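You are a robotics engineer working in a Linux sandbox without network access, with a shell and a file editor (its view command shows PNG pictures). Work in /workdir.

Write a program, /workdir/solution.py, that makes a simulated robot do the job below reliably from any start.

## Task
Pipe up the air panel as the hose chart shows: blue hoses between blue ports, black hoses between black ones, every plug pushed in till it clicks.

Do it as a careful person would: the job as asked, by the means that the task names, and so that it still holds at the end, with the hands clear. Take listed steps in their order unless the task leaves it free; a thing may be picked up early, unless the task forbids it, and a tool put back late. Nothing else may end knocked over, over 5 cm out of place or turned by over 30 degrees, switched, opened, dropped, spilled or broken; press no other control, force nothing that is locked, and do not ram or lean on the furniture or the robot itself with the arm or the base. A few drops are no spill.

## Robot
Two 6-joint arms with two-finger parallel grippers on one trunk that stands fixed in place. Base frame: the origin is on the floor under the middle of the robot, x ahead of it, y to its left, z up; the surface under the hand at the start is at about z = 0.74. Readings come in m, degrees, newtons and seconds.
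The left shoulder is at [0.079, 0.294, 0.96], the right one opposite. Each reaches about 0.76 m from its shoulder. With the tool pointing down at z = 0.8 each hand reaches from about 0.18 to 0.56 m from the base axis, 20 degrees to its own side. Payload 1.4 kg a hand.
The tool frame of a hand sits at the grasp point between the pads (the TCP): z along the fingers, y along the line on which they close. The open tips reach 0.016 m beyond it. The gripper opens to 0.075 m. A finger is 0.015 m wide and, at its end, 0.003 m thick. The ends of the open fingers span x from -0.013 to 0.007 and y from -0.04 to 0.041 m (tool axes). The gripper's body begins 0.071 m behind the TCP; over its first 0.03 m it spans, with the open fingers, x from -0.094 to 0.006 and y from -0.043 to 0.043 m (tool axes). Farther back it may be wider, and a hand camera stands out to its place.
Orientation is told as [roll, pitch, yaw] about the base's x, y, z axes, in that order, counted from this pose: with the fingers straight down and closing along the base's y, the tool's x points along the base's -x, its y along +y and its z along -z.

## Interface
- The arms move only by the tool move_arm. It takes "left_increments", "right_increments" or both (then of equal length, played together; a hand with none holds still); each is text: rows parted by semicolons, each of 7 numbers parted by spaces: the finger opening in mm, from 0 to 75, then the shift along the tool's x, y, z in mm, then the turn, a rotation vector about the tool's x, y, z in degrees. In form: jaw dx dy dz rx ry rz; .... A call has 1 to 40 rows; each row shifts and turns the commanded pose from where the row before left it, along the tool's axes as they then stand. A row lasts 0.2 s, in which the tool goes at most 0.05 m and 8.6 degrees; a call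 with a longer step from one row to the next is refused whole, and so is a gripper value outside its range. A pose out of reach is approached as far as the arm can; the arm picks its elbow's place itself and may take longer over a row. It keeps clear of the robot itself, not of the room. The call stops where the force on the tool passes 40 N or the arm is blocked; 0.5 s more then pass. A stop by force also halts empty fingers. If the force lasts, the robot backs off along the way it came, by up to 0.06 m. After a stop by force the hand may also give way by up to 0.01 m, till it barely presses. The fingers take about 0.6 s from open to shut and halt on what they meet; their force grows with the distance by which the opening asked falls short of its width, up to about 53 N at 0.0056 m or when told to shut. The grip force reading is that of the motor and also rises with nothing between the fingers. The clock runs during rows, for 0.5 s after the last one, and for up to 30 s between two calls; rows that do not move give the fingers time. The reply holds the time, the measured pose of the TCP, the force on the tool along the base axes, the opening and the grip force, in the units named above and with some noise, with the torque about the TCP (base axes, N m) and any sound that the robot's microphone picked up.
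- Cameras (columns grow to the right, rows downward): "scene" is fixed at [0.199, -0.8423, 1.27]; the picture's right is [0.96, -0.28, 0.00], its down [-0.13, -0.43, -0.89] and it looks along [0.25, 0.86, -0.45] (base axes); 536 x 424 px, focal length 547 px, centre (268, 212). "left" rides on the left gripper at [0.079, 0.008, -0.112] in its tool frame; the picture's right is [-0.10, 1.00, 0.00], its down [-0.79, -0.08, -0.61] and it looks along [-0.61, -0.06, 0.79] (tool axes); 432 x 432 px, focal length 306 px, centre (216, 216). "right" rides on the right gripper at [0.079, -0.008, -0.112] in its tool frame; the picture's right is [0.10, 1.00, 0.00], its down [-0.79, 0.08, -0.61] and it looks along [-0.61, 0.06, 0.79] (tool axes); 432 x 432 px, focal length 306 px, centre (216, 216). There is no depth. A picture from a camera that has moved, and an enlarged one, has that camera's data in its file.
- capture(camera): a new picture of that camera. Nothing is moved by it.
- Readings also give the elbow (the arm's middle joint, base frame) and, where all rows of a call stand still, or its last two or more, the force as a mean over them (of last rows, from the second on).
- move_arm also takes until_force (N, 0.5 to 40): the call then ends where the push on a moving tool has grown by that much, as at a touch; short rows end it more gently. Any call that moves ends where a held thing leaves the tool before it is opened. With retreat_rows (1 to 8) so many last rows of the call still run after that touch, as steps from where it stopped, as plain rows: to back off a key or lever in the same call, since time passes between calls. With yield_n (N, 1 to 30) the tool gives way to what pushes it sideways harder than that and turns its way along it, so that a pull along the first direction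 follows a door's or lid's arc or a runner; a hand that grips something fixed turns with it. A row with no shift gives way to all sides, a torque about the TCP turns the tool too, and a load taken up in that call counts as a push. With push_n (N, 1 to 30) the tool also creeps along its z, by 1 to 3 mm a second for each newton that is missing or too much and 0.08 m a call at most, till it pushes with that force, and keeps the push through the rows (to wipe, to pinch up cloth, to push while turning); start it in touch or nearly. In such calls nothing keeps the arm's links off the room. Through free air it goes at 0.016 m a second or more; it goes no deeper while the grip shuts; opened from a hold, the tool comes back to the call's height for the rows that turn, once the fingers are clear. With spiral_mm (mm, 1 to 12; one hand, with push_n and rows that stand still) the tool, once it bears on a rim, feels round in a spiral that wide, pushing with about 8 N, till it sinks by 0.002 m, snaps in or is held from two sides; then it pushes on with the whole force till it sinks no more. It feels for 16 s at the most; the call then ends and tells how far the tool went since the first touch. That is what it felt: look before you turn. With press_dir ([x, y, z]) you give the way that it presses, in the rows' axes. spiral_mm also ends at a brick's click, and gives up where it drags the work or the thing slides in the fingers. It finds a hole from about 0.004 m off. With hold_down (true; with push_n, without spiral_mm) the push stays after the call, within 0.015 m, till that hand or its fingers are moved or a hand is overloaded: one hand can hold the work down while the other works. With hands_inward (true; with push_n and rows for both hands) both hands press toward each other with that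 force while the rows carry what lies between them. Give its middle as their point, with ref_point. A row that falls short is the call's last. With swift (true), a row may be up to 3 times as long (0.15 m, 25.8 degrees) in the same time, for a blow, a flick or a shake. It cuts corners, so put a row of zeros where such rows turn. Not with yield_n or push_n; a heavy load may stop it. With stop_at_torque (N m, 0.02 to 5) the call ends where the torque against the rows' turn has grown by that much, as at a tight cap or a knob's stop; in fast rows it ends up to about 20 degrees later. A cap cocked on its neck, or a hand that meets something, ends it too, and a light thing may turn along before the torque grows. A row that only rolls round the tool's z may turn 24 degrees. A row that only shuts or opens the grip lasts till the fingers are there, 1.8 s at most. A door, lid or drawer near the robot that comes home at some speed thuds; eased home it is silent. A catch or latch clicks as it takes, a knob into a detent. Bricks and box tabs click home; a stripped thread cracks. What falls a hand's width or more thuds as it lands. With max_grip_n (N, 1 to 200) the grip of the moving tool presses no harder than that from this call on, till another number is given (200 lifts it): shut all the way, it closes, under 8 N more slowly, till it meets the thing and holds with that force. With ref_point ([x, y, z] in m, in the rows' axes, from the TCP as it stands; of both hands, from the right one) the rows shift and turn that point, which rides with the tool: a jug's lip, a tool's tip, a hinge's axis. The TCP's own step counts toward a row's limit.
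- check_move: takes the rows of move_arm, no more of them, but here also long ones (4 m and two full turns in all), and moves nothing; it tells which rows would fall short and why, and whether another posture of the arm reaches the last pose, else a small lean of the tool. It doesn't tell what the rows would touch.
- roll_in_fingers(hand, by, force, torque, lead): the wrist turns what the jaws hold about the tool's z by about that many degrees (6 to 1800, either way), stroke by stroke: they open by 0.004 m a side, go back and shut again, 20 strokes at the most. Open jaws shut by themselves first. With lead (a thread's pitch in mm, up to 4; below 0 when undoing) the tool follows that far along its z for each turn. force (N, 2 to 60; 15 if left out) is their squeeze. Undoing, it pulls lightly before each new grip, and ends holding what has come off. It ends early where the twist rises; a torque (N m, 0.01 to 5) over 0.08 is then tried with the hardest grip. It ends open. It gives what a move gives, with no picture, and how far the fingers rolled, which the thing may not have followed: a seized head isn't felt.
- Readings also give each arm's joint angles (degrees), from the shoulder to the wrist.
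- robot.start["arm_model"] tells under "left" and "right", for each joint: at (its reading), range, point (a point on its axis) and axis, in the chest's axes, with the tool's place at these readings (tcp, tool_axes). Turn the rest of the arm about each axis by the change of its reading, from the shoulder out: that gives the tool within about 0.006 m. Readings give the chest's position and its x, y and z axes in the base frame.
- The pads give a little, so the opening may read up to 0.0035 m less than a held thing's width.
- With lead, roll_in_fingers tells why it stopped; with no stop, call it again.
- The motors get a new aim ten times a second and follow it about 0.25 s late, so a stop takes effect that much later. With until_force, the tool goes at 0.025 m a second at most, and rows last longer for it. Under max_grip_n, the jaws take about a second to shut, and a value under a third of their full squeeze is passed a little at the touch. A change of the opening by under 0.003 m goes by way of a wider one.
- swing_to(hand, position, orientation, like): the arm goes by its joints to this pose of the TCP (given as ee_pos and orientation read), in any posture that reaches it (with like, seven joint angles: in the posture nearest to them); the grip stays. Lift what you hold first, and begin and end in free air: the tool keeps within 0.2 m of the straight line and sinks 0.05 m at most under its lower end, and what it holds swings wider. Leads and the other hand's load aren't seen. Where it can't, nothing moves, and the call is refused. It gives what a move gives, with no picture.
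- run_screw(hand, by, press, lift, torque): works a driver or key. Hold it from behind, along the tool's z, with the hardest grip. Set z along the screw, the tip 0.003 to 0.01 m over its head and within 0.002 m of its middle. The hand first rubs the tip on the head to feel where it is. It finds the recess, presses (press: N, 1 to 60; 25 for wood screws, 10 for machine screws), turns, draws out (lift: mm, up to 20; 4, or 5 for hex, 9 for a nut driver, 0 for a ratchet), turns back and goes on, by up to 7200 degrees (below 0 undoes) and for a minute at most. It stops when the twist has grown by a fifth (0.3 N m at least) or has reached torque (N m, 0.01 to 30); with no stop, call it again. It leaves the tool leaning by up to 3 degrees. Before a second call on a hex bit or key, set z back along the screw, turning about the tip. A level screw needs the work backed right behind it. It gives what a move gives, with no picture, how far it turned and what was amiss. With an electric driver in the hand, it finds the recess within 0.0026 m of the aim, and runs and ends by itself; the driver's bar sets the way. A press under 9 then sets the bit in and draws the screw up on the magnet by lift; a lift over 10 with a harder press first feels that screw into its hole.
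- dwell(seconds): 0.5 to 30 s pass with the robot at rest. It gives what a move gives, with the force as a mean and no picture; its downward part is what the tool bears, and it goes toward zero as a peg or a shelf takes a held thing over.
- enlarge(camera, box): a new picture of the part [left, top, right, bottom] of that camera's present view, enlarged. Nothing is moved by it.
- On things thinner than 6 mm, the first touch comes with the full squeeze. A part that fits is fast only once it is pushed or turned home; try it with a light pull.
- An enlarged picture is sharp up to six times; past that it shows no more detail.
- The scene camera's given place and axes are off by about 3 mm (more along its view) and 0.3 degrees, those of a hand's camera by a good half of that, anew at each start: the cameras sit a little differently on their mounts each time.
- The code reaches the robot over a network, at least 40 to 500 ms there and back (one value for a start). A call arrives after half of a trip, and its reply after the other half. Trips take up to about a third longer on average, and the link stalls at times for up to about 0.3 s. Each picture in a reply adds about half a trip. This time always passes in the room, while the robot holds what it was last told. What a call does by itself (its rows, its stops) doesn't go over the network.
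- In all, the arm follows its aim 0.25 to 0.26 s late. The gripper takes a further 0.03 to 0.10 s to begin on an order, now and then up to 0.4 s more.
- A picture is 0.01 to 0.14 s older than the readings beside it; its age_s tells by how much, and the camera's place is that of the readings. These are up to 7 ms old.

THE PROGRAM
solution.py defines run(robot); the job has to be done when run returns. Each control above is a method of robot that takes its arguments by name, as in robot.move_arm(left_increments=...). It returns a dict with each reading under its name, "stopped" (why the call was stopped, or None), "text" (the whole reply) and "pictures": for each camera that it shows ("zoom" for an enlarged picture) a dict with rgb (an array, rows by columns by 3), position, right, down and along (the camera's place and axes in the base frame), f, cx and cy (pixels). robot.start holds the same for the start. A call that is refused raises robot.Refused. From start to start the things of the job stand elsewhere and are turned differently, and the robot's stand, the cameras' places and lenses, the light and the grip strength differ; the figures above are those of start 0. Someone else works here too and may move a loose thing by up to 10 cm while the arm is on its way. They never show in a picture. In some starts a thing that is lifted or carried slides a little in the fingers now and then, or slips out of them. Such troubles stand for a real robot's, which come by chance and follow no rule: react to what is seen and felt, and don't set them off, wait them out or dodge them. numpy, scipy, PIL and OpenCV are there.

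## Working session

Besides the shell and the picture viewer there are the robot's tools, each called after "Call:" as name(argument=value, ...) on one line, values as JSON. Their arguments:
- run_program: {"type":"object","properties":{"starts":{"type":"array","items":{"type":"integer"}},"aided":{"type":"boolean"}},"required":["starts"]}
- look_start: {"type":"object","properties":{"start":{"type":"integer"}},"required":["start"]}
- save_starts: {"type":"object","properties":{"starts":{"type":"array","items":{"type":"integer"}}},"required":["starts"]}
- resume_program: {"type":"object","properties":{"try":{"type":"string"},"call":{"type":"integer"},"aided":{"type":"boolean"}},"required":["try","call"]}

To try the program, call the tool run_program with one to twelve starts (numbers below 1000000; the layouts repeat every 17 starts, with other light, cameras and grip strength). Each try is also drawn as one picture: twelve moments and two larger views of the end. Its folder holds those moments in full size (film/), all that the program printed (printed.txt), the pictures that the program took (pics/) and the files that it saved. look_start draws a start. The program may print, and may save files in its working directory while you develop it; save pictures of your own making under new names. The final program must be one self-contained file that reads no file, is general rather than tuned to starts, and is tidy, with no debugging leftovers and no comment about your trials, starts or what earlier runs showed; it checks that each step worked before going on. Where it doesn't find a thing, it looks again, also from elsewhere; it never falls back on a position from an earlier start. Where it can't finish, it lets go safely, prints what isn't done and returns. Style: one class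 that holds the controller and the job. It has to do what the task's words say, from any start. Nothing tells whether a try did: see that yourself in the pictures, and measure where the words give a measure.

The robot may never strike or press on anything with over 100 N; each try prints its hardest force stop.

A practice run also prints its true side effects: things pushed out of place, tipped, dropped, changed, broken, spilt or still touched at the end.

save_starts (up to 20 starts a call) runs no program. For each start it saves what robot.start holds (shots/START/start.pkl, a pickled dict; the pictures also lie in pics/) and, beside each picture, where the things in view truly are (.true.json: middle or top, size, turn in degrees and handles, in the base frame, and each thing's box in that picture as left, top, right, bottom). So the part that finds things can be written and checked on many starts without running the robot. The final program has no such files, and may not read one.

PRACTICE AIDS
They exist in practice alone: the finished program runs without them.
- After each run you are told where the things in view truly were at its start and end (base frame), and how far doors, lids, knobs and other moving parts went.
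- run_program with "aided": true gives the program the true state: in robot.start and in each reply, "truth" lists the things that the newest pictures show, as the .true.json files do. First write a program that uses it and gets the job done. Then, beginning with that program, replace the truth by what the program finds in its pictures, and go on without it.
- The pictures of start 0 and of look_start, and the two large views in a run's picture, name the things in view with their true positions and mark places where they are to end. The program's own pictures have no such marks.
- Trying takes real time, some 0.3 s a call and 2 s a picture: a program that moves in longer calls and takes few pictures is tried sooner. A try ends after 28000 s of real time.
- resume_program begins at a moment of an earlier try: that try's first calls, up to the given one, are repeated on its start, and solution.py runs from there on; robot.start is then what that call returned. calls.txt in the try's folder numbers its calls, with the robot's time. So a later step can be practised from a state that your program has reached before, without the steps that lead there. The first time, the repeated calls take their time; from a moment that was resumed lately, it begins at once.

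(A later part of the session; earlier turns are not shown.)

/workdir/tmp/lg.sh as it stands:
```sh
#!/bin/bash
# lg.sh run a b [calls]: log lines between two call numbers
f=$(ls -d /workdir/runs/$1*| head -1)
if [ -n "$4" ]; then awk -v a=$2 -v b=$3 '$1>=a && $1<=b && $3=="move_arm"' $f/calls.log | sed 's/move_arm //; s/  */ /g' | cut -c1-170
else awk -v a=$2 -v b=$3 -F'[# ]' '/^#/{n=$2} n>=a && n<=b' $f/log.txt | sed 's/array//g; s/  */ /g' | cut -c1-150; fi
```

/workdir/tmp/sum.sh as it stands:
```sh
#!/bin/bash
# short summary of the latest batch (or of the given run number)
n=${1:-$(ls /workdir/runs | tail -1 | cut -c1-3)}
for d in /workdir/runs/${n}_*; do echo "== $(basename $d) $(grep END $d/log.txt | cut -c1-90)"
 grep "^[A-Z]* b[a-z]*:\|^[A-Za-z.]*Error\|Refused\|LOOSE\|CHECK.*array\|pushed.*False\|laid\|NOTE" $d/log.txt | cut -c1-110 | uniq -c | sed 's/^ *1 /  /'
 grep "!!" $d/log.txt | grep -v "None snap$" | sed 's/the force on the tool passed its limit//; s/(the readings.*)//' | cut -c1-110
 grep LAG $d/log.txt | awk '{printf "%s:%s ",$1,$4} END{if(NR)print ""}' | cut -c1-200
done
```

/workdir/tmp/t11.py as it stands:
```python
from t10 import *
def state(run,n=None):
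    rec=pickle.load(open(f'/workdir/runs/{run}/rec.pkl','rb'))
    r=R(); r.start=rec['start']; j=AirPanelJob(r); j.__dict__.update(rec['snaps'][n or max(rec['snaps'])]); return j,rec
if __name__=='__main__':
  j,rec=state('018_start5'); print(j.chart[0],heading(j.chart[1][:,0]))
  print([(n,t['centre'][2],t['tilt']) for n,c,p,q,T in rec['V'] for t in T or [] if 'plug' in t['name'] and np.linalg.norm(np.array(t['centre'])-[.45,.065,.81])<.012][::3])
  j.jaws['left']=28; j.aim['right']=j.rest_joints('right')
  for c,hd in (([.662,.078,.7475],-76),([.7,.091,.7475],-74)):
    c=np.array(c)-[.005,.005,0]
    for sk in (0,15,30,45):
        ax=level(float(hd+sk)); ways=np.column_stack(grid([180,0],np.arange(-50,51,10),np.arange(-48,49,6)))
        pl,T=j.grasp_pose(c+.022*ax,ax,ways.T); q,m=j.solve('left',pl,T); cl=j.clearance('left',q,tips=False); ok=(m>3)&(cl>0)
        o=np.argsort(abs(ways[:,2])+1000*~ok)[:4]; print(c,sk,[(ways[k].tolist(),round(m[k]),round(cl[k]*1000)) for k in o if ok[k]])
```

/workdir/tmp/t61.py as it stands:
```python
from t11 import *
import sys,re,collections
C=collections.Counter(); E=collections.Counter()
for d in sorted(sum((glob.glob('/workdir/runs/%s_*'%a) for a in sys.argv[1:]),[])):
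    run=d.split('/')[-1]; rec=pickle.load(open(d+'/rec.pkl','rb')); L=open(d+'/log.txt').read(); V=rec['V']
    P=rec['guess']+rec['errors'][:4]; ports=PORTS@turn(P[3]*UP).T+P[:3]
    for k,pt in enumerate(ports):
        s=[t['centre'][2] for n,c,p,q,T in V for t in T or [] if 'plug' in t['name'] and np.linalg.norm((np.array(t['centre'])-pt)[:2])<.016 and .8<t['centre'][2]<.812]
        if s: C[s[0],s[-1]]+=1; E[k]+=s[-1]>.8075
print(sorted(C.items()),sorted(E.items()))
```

Call:
run_program(starts=[5116,5106,5103,5112,5100,5107,5108,5115], aided=true)

```text
start 5116: the program ran to its end; ended at 1081 s after 546 calls; force stops 0; side effects: none; picture: runs/047_start5116/film.png
truly, at the start (base frame, m): blue air hose middle [0.223, 0.271, 0.743]; blue hose plug middle [0.252, 0.164, 0.746], turned -159.0 degrees; blue hose plug middle [0.288, 0.181, 0.746], turned -157.0 degrees; black air hose middle [0.29, -0.417, 0.743]; black hose plug middle [0.271, -0.308, 0.746], turned 1.0 degrees; black hose plug middle [0.311, -0.308, 0.746], turned 3.0 degrees; blue air hose middle [0.343, 0.266, 0.743]; blue hose plug middle [0.369, 0.158, 0.746], turned -161.0 degrees; blue hose plug middle [0.406, 0.174, 0.746], turned -158.0 degrees; black air hose middle [0.361, -0.419, 0.743]; black hose plug middle [0.347, -0.309, 0.746], turned 5.0 degrees; black hose plug middle [0.387, -0.312, 0.746], turned -3.0 degrees; blue air hose middle [0.482, 0.258, 0.743]; blue hose plug middle [0.482, 0.147, 0.746], turned -174.0 degrees; blue hose plug middle [0.522, 0.154, 0.746], turned -172.0 degrees; black air hose middle [0.432, -0.396, 0.743]
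truly, at the end (base frame, m): blue air hose middle [0.357, -0.03, 0.862]; blue hose plug middle [0.35, -0.121, 0.807], turned 158.0 degrees; blue hose plug middle [0.43, 0.035, 0.807], turned 126.0 degrees; black air hose middle [0.384, -0.038, 0.869]; black hose plug middle [0.35, -0.155, 0.807], turned 44.0 degrees; black hose plug middle [0.475, 0.035, 0.807], turned 37.0 degrees; blue air hose middle [0.414, -0.103, 0.904]; blue hose plug middle [0.35, -0.053, 0.807], turned 157.0 degrees; blue hose plug middle [0.43, -0.175, 0.807], turned 174.0 degrees; black air hose middle [0.435, 0.023, 0.848]; black hose plug middle [0.475, -0.069, 0.808], turned 50.0 degrees; black hose plug middle [0.35, -0.019, 0.807], turned 60.0 degrees; blue air hose middle [0.413, -0.027, 0.905]; blue hose plug middle [0.35, 0.015, 0.808], turned 125.0 degrees; blue hose plug middle [0.43, -0.07, 0.808], turned 131.0 degrees; black air hose middle [0.438, -0.104, 0.9]

start 5106: the program ran to its end; ended at 1298 s after 645 calls; force stops 0; side effects: none; picture: runs/047_start5106/film.png
truly, at the start (base frame, m): blue air hose middle [0.363, 0.3, 0.745]; blue hose plug middle [0.287, 0.219, 0.746], turned -32.0 degrees; blue hose plug middle [0.319, 0.198, 0.746], turned -33.0 degrees; black air hose middle [0.321, -0.376, 0.744]; black hose plug middle [0.23, -0.303, 0.746], turned 41.0 degrees; black hose plug middle [0.3, -0.264, 0.747], turned 12.0 degrees; blue air hose middle [0.373, 0.299, 0.745]; blue hose plug middle [0.386, 0.188, 0.747], turned -155.0 degrees; blue hose plug middle [0.417, 0.2, 0.746], turned -165.0 degrees; black air hose middle [0.329, -0.338, 0.744]; black hose plug middle [0.345, -0.226, 0.746], turned 163.0 degrees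; black hose plug middle [0.383, -0.243, 0.746], turned 161.0 degrees; blue air hose middle [0.505, 0.284, 0.743]; blue hose plug middle [0.475, 0.178, 0.746], turned 170.0 degrees; blue hose plug middle [0.514, 0.174, 0.746], turned 172.0 degrees; black air hose middle [0.559, -0.361, 0.743]
truly, at the end (base frame, m): blue air hose middle [0.432, -0.062, 0.891]; blue hose plug middle [0.35, -0.003, 0.807], turned 168.0 degrees; blue hose plug middle [0.43, -0.125, 0.807], turned 167.0 degrees; black air hose middle [0.429, -0.057, 0.898]; black hose plug middle [0.35, -0.037, 0.807], turned -60.0 degrees; black hose plug middle [0.475, -0.125, 0.807], turned 51.0 degrees; blue air hose middle [0.37, 0.001, 0.856]; blue hose plug middle [0.43, 0.085, 0.807], turned -39.0 degrees; blue hose plug middle [0.35, -0.071, 0.807], turned -27.0 degrees; black air hose middle [0.401, 0.01, 0.831]; black hose plug middle [0.474, 0.085, 0.807], turned 136.0 degrees; black hose plug middle [0.35, -0.105, 0.807], turned 54.0 degrees; blue air hose middle [0.446, 0.028, 0.863]; blue hose plug middle [0.35, 0.065, 0.807], turned 130.0 degrees; blue hose plug middle [0.43, -0.02, 0.807], turned 142.0 degrees; black air hose middle [0.44, 0.068, 0.838]

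start 5103: the program ran to its end; ended at 1082 s after 579 calls; force stops 0; side effects: none; picture: runs/047_start5103/film.png
truly, at the start (base frame, m): blue air hose middle [0.455, 0.21, 0.743]; blue hose plug middle [0.357, 0.156, 0.746], turned 131.0 degrees; blue hose plug middle [0.414, 0.098, 0.746], turned 149.0 degrees; black air hose middle [0.395, -0.479, 0.743]; black hose plug middle [0.388, -0.369, 0.746], turned -5.0 degrees; black hose plug middle [0.428, -0.373, 0.746], turned -3.0 degrees; blue air hose middle [0.507, 0.231, 0.746]; blue hose plug middle [0.486, 0.123, 0.746], turned 167.0 degrees; blue hose plug middle [0.511, 0.127, 0.747], turned -154.0 degrees; black air hose middle [0.477, -0.431, 0.743]; black hose plug middle [0.469, -0.321, 0.746], turned -4.0 degrees; black hose plug middle [0.509, -0.325, 0.746], turned -2.0 degrees; blue air hose middle [0.685, 0.146, 0.743]; blue hose plug middle [0.662, 0.038, 0.746], turned 174.0 degrees; blue hose plug middle [0.702, 0.037, 0.746], turned 176.0 degrees; black air hose middle [0.668, -0.453, 0.743]
truly, at the end (base frame, m): blue air hose middle [0.53, -0.067, 0.89]; blue hose plug middle [0.45, -0.035, 0.807], turned 126.0 degrees; blue hose plug middle [0.53, -0.12, 0.807], turned 173.0 degrees; black air hose middle [0.541, -0.143, 0.89]; black hose plug middle [0.575, -0.225, 0.807], turned 51.0 degrees; black hose plug middle [0.45, -0.137, 0.807], turned 21.0 degrees; blue air hose middle [0.463, -0.194, 0.828]; blue hose plug middle [0.45, -0.103, 0.807], turned -13.0 degrees; blue hose plug middle [0.53, -0.225, 0.807], turned 33.0 degrees; black air hose middle [0.543, -0.033, 0.843]; black hose plug middle [0.575, -0.119, 0.807], turned 42.0 degrees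; black hose plug middle [0.45, -0.069, 0.807], turned 9.0 degrees; blue air hose middle [0.502, -0.1, 0.907]; blue hose plug middle [0.53, -0.015, 0.807], turned 133.0 degrees; blue hose plug middle [0.45, -0.171, 0.808], turned 141.0 degrees; black air hose middle [0.535, -0.109, 0.888]

start 5112: the program ran to its end; ended at 1040 s after 648 calls; force stops 0; side effects: none; picture: runs/047_start5112/film.png
truly, at the start (base frame, m): blue air hose middle [0.432, 0.272, 0.743]; blue hose plug middle [0.368, 0.182, 0.746], turned 153.0 degrees; blue hose plug middle [0.405, 0.165, 0.746], turned 155.0 degrees; black air hose middle [0.353, -0.301, 0.744]; black hose plug middle [0.315, -0.198, 0.746], turned 11.0 degrees; black hose plug middle [0.354, -0.191, 0.746], turned -171.0 degrees; blue air hose middle [0.521, 0.294, 0.745]; blue hose plug middle [0.453, 0.209, 0.746], turned -26.0 degrees; blue hose plug middle [0.499, 0.181, 0.747], turned -41.0 degrees; black air hose middle [0.396, -0.373, 0.743]; black hose plug middle [0.363, -0.267, 0.746], turned 8.0 degrees; black hose plug middle [0.403, -0.262, 0.746], turned 11.0 degrees; blue air hose middle [0.528, 0.265, 0.743]; blue hose plug middle [0.551, 0.157, 0.746], turned 26.0 degrees; blue hose plug middle [0.588, 0.172, 0.746], turned 19.0 degrees; black air hose middle [0.597, -0.404, 0.743]
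truly, at the end (base frame, m): blue air hose middle [0.468, -0.143, 0.828]; blue hose plug middle [0.53, -0.175, 0.807], turned -153.0 degrees; blue hose plug middle [0.45, -0.053, 0.807], turned 175.0 degrees; black air hose middle [0.541, -0.096, 0.893]; black hose plug middle [0.575, -0.175, 0.807], turned 50.0 degrees; black hose plug middle [0.45, -0.087, 0.807], turned 21.0 degrees; blue air hose middle [0.524, -0.023, 0.896]; blue hose plug middle [0.45, 0.015, 0.807], turned 138.0 degrees; blue hose plug middle [0.53, -0.07, 0.807], turned 167.0 degrees; black air hose middle [0.531, -0.063, 0.893]; black hose plug middle [0.45, -0.155, 0.807], turned 59.0 degrees; black hose plug middle [0.575, 0.035, 0.807], turned -19.0 degrees; blue air hose middle [0.528, -0.041, 0.893]; blue hose plug middle [0.53, 0.035, 0.807], turned -173.0 degrees; blue hose plug middle [0.45, -0.121, 0.807], turned 141.0 degrees; black air hose middle [0.541, 0.018, 0.845]

start 5100: the program ran to its end; ended at 923 s after 541 calls; force stops 0; side effects: none; picture: runs/047_start5100/film.png
truly, at the start (base frame, m): blue air hose middle [0.416, 0.358, 0.744]; blue hose plug middle [0.385, 0.253, 0.746], turned -6.0 degrees; blue hose plug middle [0.423, 0.247, 0.746], turned -3.0 degrees; black air hose middle [0.295, -0.293, 0.742]; black hose plug middle [0.316, -0.184, 0.746], turned -22.0 degrees; black hose plug middle [0.353, -0.199, 0.746], turned -22.0 degrees; blue air hose middle [0.448, 0.381, 0.744]; blue hose plug middle [0.467, 0.271, 0.747], turned 9.0 degrees; blue hose plug middle [0.505, 0.286, 0.746], turned 22.0 degrees; black air hose middle [0.466, -0.336, 0.743]; black hose plug middle [0.46, -0.226, 0.746], turned -6.0 degrees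; black hose plug middle [0.5, -0.231, 0.746], turned -4.0 degrees; blue air hose middle [0.669, 0.365, 0.743]; blue hose plug middle [0.592, 0.285, 0.746], turned 142.0 degrees; blue hose plug middle [0.625, 0.263, 0.746], turned 144.0 degrees; black air hose middle [0.634, -0.319, 0.743]
truly, at the end (base frame, m): blue air hose middle [0.522, 0.085, 0.892]; blue hose plug middle [0.45, 0.116, 0.808], turned 140.0 degrees; blue hose plug middle [0.53, 0.03, 0.807], turned 173.0 degrees; black air hose middle [0.543, 0.005, 0.891]; black hose plug middle [0.575, -0.075, 0.807], turned 63.0 degrees; black hose plug middle [0.45, 0.013, 0.807], turned 12.0 degrees; blue air hose middle [0.52, -0.002, 0.901]; blue hose plug middle [0.449, 0.047, 0.807], turned 180.0 degrees; blue hose plug middle [0.53, -0.075, 0.807], turned -179.0 degrees; black air hose middle [0.542, 0.118, 0.838]; black hose plug middle [0.575, 0.031, 0.807], turned 57.0 degrees; black hose plug middle [0.45, 0.081, 0.807], turned -2.0 degrees; blue air hose middle [0.504, 0.051, 0.907]; blue hose plug middle [0.53, 0.135, 0.807], turned 134.0 degrees; blue hose plug middle [0.45, -0.02, 0.808], turned 132.0 degrees; black air hose middle [0.524, 0.048, 0.897]

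start 5107: the program ran to its end; ended at 871 s after 496 calls; force stops 0; side effects: none; picture: runs/047_start5107/film.png
truly, at the start (base frame, m): blue air hose middle [0.287, 0.289, 0.744]; blue hose plug middle [0.329, 0.186, 0.746], turned -147.0 degrees; blue hose plug middle [0.363, 0.208, 0.746], turned -147.0 degrees; black air hose middle [0.34, -0.331, 0.743]; black hose plug middle [0.276, -0.241, 0.746], turned 28.0 degrees; black hose plug middle [0.312, -0.224, 0.746], turned -161.0 degrees; blue air hose middle [0.341, 0.241, 0.743]; blue hose plug middle [0.384, 0.138, 0.746], turned -152.0 degrees; blue hose plug middle [0.417, 0.16, 0.746], turned -150.0 degrees; black air hose middle [0.423, -0.378, 0.743]; black hose plug middle [0.42, -0.266, 0.746], turned 161.0 degrees; black hose plug middle [0.46, -0.273, 0.746], turned -9.0 degrees; blue air hose middle [0.532, 0.267, 0.743]; blue hose plug middle [0.497, 0.162, 0.746], turned 167.0 degrees; blue hose plug middle [0.537, 0.157, 0.746], turned 170.0 degrees; black air hose middle [0.604, -0.401, 0.743]
truly, at the end (base frame, m): blue air hose middle [0.468, -0.1, 0.902]; blue hose plug middle [0.4, -0.053, 0.807], turned 155.0 degrees; blue hose plug middle [0.48, -0.175, 0.807], turned -176.0 degrees; black air hose middle [0.489, -0.104, 0.899]; black hose plug middle [0.525, -0.175, 0.807], turned 44.0 degrees; black hose plug middle [0.4, -0.087, 0.808], turned 32.0 degrees; blue air hose middle [0.452, -0.05, 0.906]; blue hose plug middle [0.48, 0.036, 0.807], turned 133.0 degrees; blue hose plug middle [0.4, -0.121, 0.807], turned 136.0 degrees; black air hose middle [0.489, 0.022, 0.844]; black hose plug middle [0.525, -0.069, 0.808], turned 45.0 degrees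; black hose plug middle [0.4, -0.018, 0.807], turned 31.0 degrees; blue air hose middle [0.471, -0.036, 0.898]; blue hose plug middle [0.4, 0.015, 0.807], turned 129.0 degrees; blue hose plug middle [0.48, -0.07, 0.807], turned 143.0 degrees; black air hose middle [0.466, -0.057, 0.897]

start 5108: the program ran to its end; ended at 907 s after 508 calls; force stops 0; side effects: none; picture: runs/047_start5108/film.png
truly, at the start (base frame, m): blue air hose middle [0.317, 0.278, 0.743]; blue hose plug middle [0.351, 0.173, 0.746], turned -152.0 degrees; blue hose plug middle [0.386, 0.192, 0.746], turned -153.0 degrees; black air hose middle [0.326, -0.399, 0.743]; black hose plug middle [0.33, -0.288, 0.746], turned -11.0 degrees; black hose plug middle [0.369, -0.297, 0.746], turned -9.0 degrees; blue air hose middle [0.44, 0.283, 0.743]; blue hose plug middle [0.431, 0.173, 0.746], turned 12.0 degrees; blue hose plug middle [0.471, 0.177, 0.746], turned -175.0 degrees; black air hose middle [0.435, -0.398, 0.743]; black hose plug middle [0.431, -0.287, 0.746], turned -7.0 degrees; black hose plug middle [0.471, -0.293, 0.746], turned -4.0 degrees; blue air hose middle [0.516, 0.247, 0.743]; blue hose plug middle [0.557, 0.144, 0.746], turned -149.0 degrees; blue hose plug middle [0.591, 0.166, 0.746], turned -148.0 degrees; black air hose middle [0.552, -0.384, 0.743]
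truly, at the end (base frame, m): blue air hose middle [0.514, -0.11, 0.906]; blue hose plug middle [0.45, -0.053, 0.807], turned 173.0 degrees; blue hose plug middle [0.53, -0.175, 0.807], turned 173.0 degrees; black air hose middle [0.52, -0.063, 0.896]; black hose plug middle [0.45, -0.155, 0.807], turned 44.0 degrees; black hose plug middle [0.574, 0.035, 0.807], turned -3.0 degrees; blue air hose middle [0.508, -0.027, 0.907]; blue hose plug middle [0.45, 0.016, 0.807], turned 127.0 degrees; blue hose plug middle [0.53, -0.07, 0.807], turned 140.0 degrees; black air hose middle [0.542, 0.018, 0.84]; black hose plug middle [0.575, -0.069, 0.808], turned 57.0 degrees; black hose plug middle [0.45, -0.019, 0.807], turned -2.0 degrees; blue air hose middle [0.516, -0.052, 0.902]; blue hose plug middle [0.53, 0.036, 0.808], turned 125.0 degrees; blue hose plug middle [0.45, -0.121, 0.808], turned 174.0 degrees; black air hose middle [0.538, -0.101, 0.898]

start 5115: the program ran to its end; ended at 1034 s after 595 calls; force stops 1, the hardest at 40 N; side effects: none; picture: runs/047_start5115/film.png
truly, at the start (base frame, m): blue air hose middle [0.395, 0.343, 0.744]; blue hose plug middle [0.331, 0.255, 0.746], turned -24.0 degrees; blue hose plug middle [0.365, 0.235, 0.746], turned -23.0 degrees; black air hose middle [0.323, -0.284, 0.743]; black hose plug middle [0.341, -0.175, 0.746], turned -18.0 degrees; black hose plug middle [0.379, -0.189, 0.746], turned -16.0 degrees; blue air hose middle [0.43, 0.388, 0.744]; blue hose plug middle [0.446, 0.277, 0.747], turned -119.0 degrees; blue hose plug middle [0.478, 0.292, 0.746], turned 14.0 degrees; black air hose middle [0.503, -0.334, 0.743]; black hose plug middle [0.465, -0.23, 0.746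], turned 11.0 degrees; black hose plug middle [0.505, -0.224, 0.746], turned 13.0 degrees; blue air hose middle [0.621, 0.348, 0.743]; blue hose plug middle [0.563, 0.253, 0.746], turned 154.0 degrees; blue hose plug middle [0.601, 0.239, 0.746], turned 157.0 degrees; black air hose middle [0.614, -0.301, 0.743]
truly, at the end (base frame, m): blue air hose middle [0.523, 0.08, 0.899]; blue hose plug middle [0.45, 0.115, 0.808], turned 141.0 degrees; blue hose plug middle [0.53, 0.03, 0.807], turned 148.0 degrees; black air hose middle [0.519, 0.051, 0.897]; black hose plug middle [0.45, -0.055, 0.808], turned 38.0 degrees; black hose plug middle [0.575, 0.135, 0.807], turned 23.0 degrees; blue air hose middle [0.464, 0.06, 0.889]; blue hose plug middle [0.53, 0.135, 0.807], turned -55.0 degrees; blue hose plug middle [0.45, -0.021, 0.807], turned -23.0 degrees; black air hose middle [0.544, 0.116, 0.847]; black hose plug middle [0.575, 0.031, 0.807], turned 63.0 degrees; black hose plug middle [0.45, 0.081, 0.807], turned -5.0 degrees; blue air hose middle [0.517, -0.014, 0.905]; blue hose plug middle [0.45, 0.047, 0.807], turned -171.0 degrees; blue hose plug middle [0.53, -0.075, 0.807], turned 154.0 degrees; black air hose middle [0.541, 0.002, 0.894]
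```

```bash
cd /workdir; tmp/sum.sh 047 | head -70; cd tmp; python3 t61.py 047
```

```text
== 047_start5100 #541 t923 END seated [0, 1, 2, 3, 4, 5, 6, 7, 8, 9, 10, 11]
  #440 t749  NOTE lay_out 93
  #454 t778  NOTE done True [0.651 0.393 0.743]
== 047_start5103 #579 t1082 END seated [0, 1, 2, 3, 4, 5, 6, 7, 8, 9, 10, 11]
  STOPPER black: the plug isn't where it was
  #372 t669  NOTE lay_out 124
  #372 t669  NOTE done False [ 0.288 -0.286  0.746]
  #398 t723  laid [ 0.46  -0.342  0.812]
  #486 t898  NOTE lay_out 149
  #499 t934  NOTE done True [0.689 0.225 0.742]
== 047_start5106 #645 t1298 END seated [0, 1, 2, 3, 4, 5, 6, 7, 8, 9, 10, 11]
  #362 t718  NOTE lay_out 194
  #376 t759  NOTE done True [ 0.507 -0.287  0.744]
  #439 t886  pushed left False calls 8 gap [0.  0.2 9.1] 
  STOPPER black: the plug doesn't click into STOPPER black
  STOPPER black: a pose is out of reach
  #541 t1079  NOTE lay_out 100
  #553 t1114  NOTE done True [0.207 0.23  0.744]
== 047_start5107 #496 t871 END seated [0, 1, 2, 3, 4, 5, 6, 7, 8, 9, 10, 11]
== 047_start5108 #508 t907 END seated [0, 1, 2, 3, 4, 5, 6, 7, 8, 9, 10, 11]
== 047_start5112 #648 t1040 END seated [0, 1, 2, 3, 4, 5, 6, 7, 8, 9, 10, 11]
  FEED black: a move was stopped in row 8 (right hand): the held thing left the tool; the commanded pose is now 
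  FEED black: the right hand holds no plug (opening 0.1 mm)
  STOPPER blue: a move was stopped in row 5 (left hand): the held thing left the tool; the commanded pose is now
  STOPPER blue: the left hand holds no plug (opening 0.0 mm)
  #611 t985  pushed right False calls 8 gap [ 0.9 -0.8  7.6] 
  STOPPER blue: the plug doesn't click into VALVE 3 blue
#50 t90   !! move_arm stopped in row 8 (right hand): the held thing left the tool; the commanded pose is now t
#548 t869   !! move_arm stopped in row 5 (left hand): the held thing left the tool; the commanded pose is now 
#50:123 
== 047_start5115 #595 t1034 END seated [0, 1, 2, 3, 4, 5, 6, 7, 8, 9, 10, 11]
  #183 t311  pushed right False calls 8 gap [0.4 0.5 9. ] 
  FEED blue: the plug doesn't click into FEED blue
  #458 t783  NOTE lay_out 138
  STOPPER blue: a move was stopped in row 1 (left hand): the force on the tool passed its limit at 40 N (the rea
  #490 t844  NOTE lay_out 135
  #504 t876  NOTE done True [0.322 0.316 0.742]
#466 t796   !! move_arm stopped in row 1 (left hand):  at 40 N ; the commanded pose is now the measured one No
== 047_start5116 #546 t1081 END seated [0, 1, 2, 3, 4, 5, 6, 7, 8, 9, 10, 11]
  #226 t458  pushed left False calls 8 gap [ 0.5 -0.9  6.8] 
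  EJECT black: the plug doesn't click into VALVE 2 black
[((0.807, 0.807), 71), ((0.807, 0.808), 2), ((0.808, 0.808), 12)] [(0, 3), (1, 0), (2, 0), (3, 1), (4, 3), (5, 2), (6, 1), (7, 0), (8, 1), (9, 3), (10, 0), (11, 0)]
```

```bash
cd /workdir; tmp/lg.sh 047_start5115 459 469 c; tmp/lg.sh 047_start5106 425 470 | grep -v " port " | cut -c1-150 | head -30
```

```text
459 787.3 | l [0.301 0.36 0.794] lag [-1.8 -1.4 0.1] F [0.5, -0.1, 3.3] w 34.4 
460 788.7 | l [0.304 0.361 0.763] lag [-1.4 0.3 0.6] F [-0.7, -0.6, 2.9] w 34.4 
461 790.0 | l [0.305 0.362 0.76 ] lag [-0.8 1. 0.1] F [0.7, -0.7, 3.2] w 34.4 
462 791.2 | l [0.304 0.361 0.757] lag [-1.4 0.9 -0.2] F [-2.9, -2.7, 2.3] w 34.4 
463 792.5 | l [0.304 0.362 0.755] lag [-1.2 1.1 0.6] F [-4.1, -3.1, 4.4] w 34.4 
464 793.7 | l [0.304 0.361 0.755] lag [-1.5 0.7 2.6] F [-0.9, -0.1, 10.7] w 34.4 
465 795.0 | l [0.304 0.361 0.754] lag [-1.8 0.8 4.8] F [-0.8, -1.5, 17.9] w 34.5 
466 796.0 | l [0.302 0.363 0.755] lag [-3.5 2.7 5.4] F [0.2, 0.5, 4.8] w 13.6 
467 798.2 | l [0.306 0.361 0.756] lag [ 3.3 -1.5 0.7] F [0.1, 0.3, -0.1] w 27.6 
468 801.1 | l [0.301 0.361 0.854] lag [-0.3 -1.4 -3.2] F [-0.3, 0.0, -3.9] w 27.7 
469 804.4 | l [0.303 0.361 0.985] lag [ 1.4 -2.1 -1.9] F [0.5, -0.7, -2.5] w 27.7 
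#427 t864 held left True 0 tip [24.2 -0.9 21.4] ang 24.0 side 0.0 out 26.0 off -1.3 c [0.464 0.089 0.837] err [-10.8 3.2 1.3] tilt 0/19
#431 t869 held left True 0 tip [23.2 -0.2 21. ] ang 24.0 side 0.0 out 24.9 off -1.2 c [0.464 0.089 0.826] err [-10.5 3.3 1.4] tilt 0/19
#439 t886 pushed left False calls 8 gap [0. 0.2 9.1] 
STOPPER black: the plug doesn't click into STOPPER black
#441 t893 STEP (5, 7) held ['left', 'right'] seated [0, 1, 2, 3, 8, 9, 10, 11]
#443 t895 held left True 1 tip [25.6 0.1 14.9] ang 4.6 side -0.0 out 25.7 off 0.8 c [0.464 0.085 1.03 ] err [-8.5 2.3 0.3] tilt 19/21
#444 t895 held right True 3 tip [17.4 1.3 32.7] ang 35.9 side 0.0 out 26.2 off 6.6 c [ 0.343 -0.102 1.032] err [-7.2 2.8 0.8] tilt 0/0
#445 t900 at ports {'left': 7, 'right': 5} {'left': -47, 'right': 54}
#446 t900 held left True 2 tip [25.2 0.2 14. ] ang 3.4 side -0.0 out 25.3 off 0.6 c [0.464 0.087 0.868] err [-9. 3.3 0.5] tilt 21/22
STOPPER black: a pose is out of reach
#447 t905 STEP (5, 7) held ['left', 'right'] seated [0, 1, 2, 3, 8, 9, 10, 11]
#447 t905 meeting [ 0.3 -0.207 0.902] holder [ 0.295 -0.258 1.267] yaw -0 bend 81
#451 t918 STEP (5, 7) held ['right'] seated [0, 1, 2, 3, 8, 9, 10, 11]
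#451 t918 meeting [ 0.28 -0.247 0.902] holder [ 0.275 -0.298 1.267] yaw -0 bend 81
#455 t927 hanging c [ 0.268 -0.24 0.934] err [-10.7 -3.8 -0.3] tilt 16/18 moved [-17.7 6.8 37.1]
#457 t931 hanging c [ 0.269 -0.238 0.933] err [-10.4 -1.7 -0.5] tilt 17/18 moved [ 0. 2.4 -0.2]
#459 t934 hanging c [ 0.27 -0.235 0.937] err [-9.4 0.8 2.9] tilt 18/18 moved [ 1.5 -0.5 3.6]
#461 t936 hanging c [ 0.272 -0.235 0.939] err [-7.1 1.3 4.5] tilt 18/18 moved [2.3 0.5 1.6]
#463 t938 hanging c [ 0.271 -0.235 0.938] err [-7.5 1.2 4.4] tilt 18/18 moved [-0.4 -0.1 -0.1]
#464 t941 grip left c [ 0.271 -0.235 0.938] err [-9.5 1.2 5.4] tilt 18/8 w 0.0115
#465 t941 held left False 0 tip [23.6 -0. 23.7] ang 29.8 side -0.0 out 26.3 off -1.5 c [ 0.274 -0.234 0.939] err [-7.4 1.9 6.3] tilt 7/8
#465 t941 STEP (5, 7) held ['left', 'right'] seated [0, 1, 2, 3, 8, 9, 10, 11]
#468 t952 held left True 1 tip [26.1 0. 26.3] ang 30.4 side -0.0 out 29.7 off -0.9 c [0.466 0.088 1.028] err [-9. 3.4 -0.1] tilt 1/2
#469 t952 held right True 4 tip [17.3 0.6 32.5] ang 35.3 side -0.0 out 26.0 off 6.7 c [ 0.34 -0.106 1.028] err [-7.3 3.3 0.1] tilt 2/1
#470 t957 at ports {'left': 7, 'right': 5} {'left': -33, 'right': 54}
```

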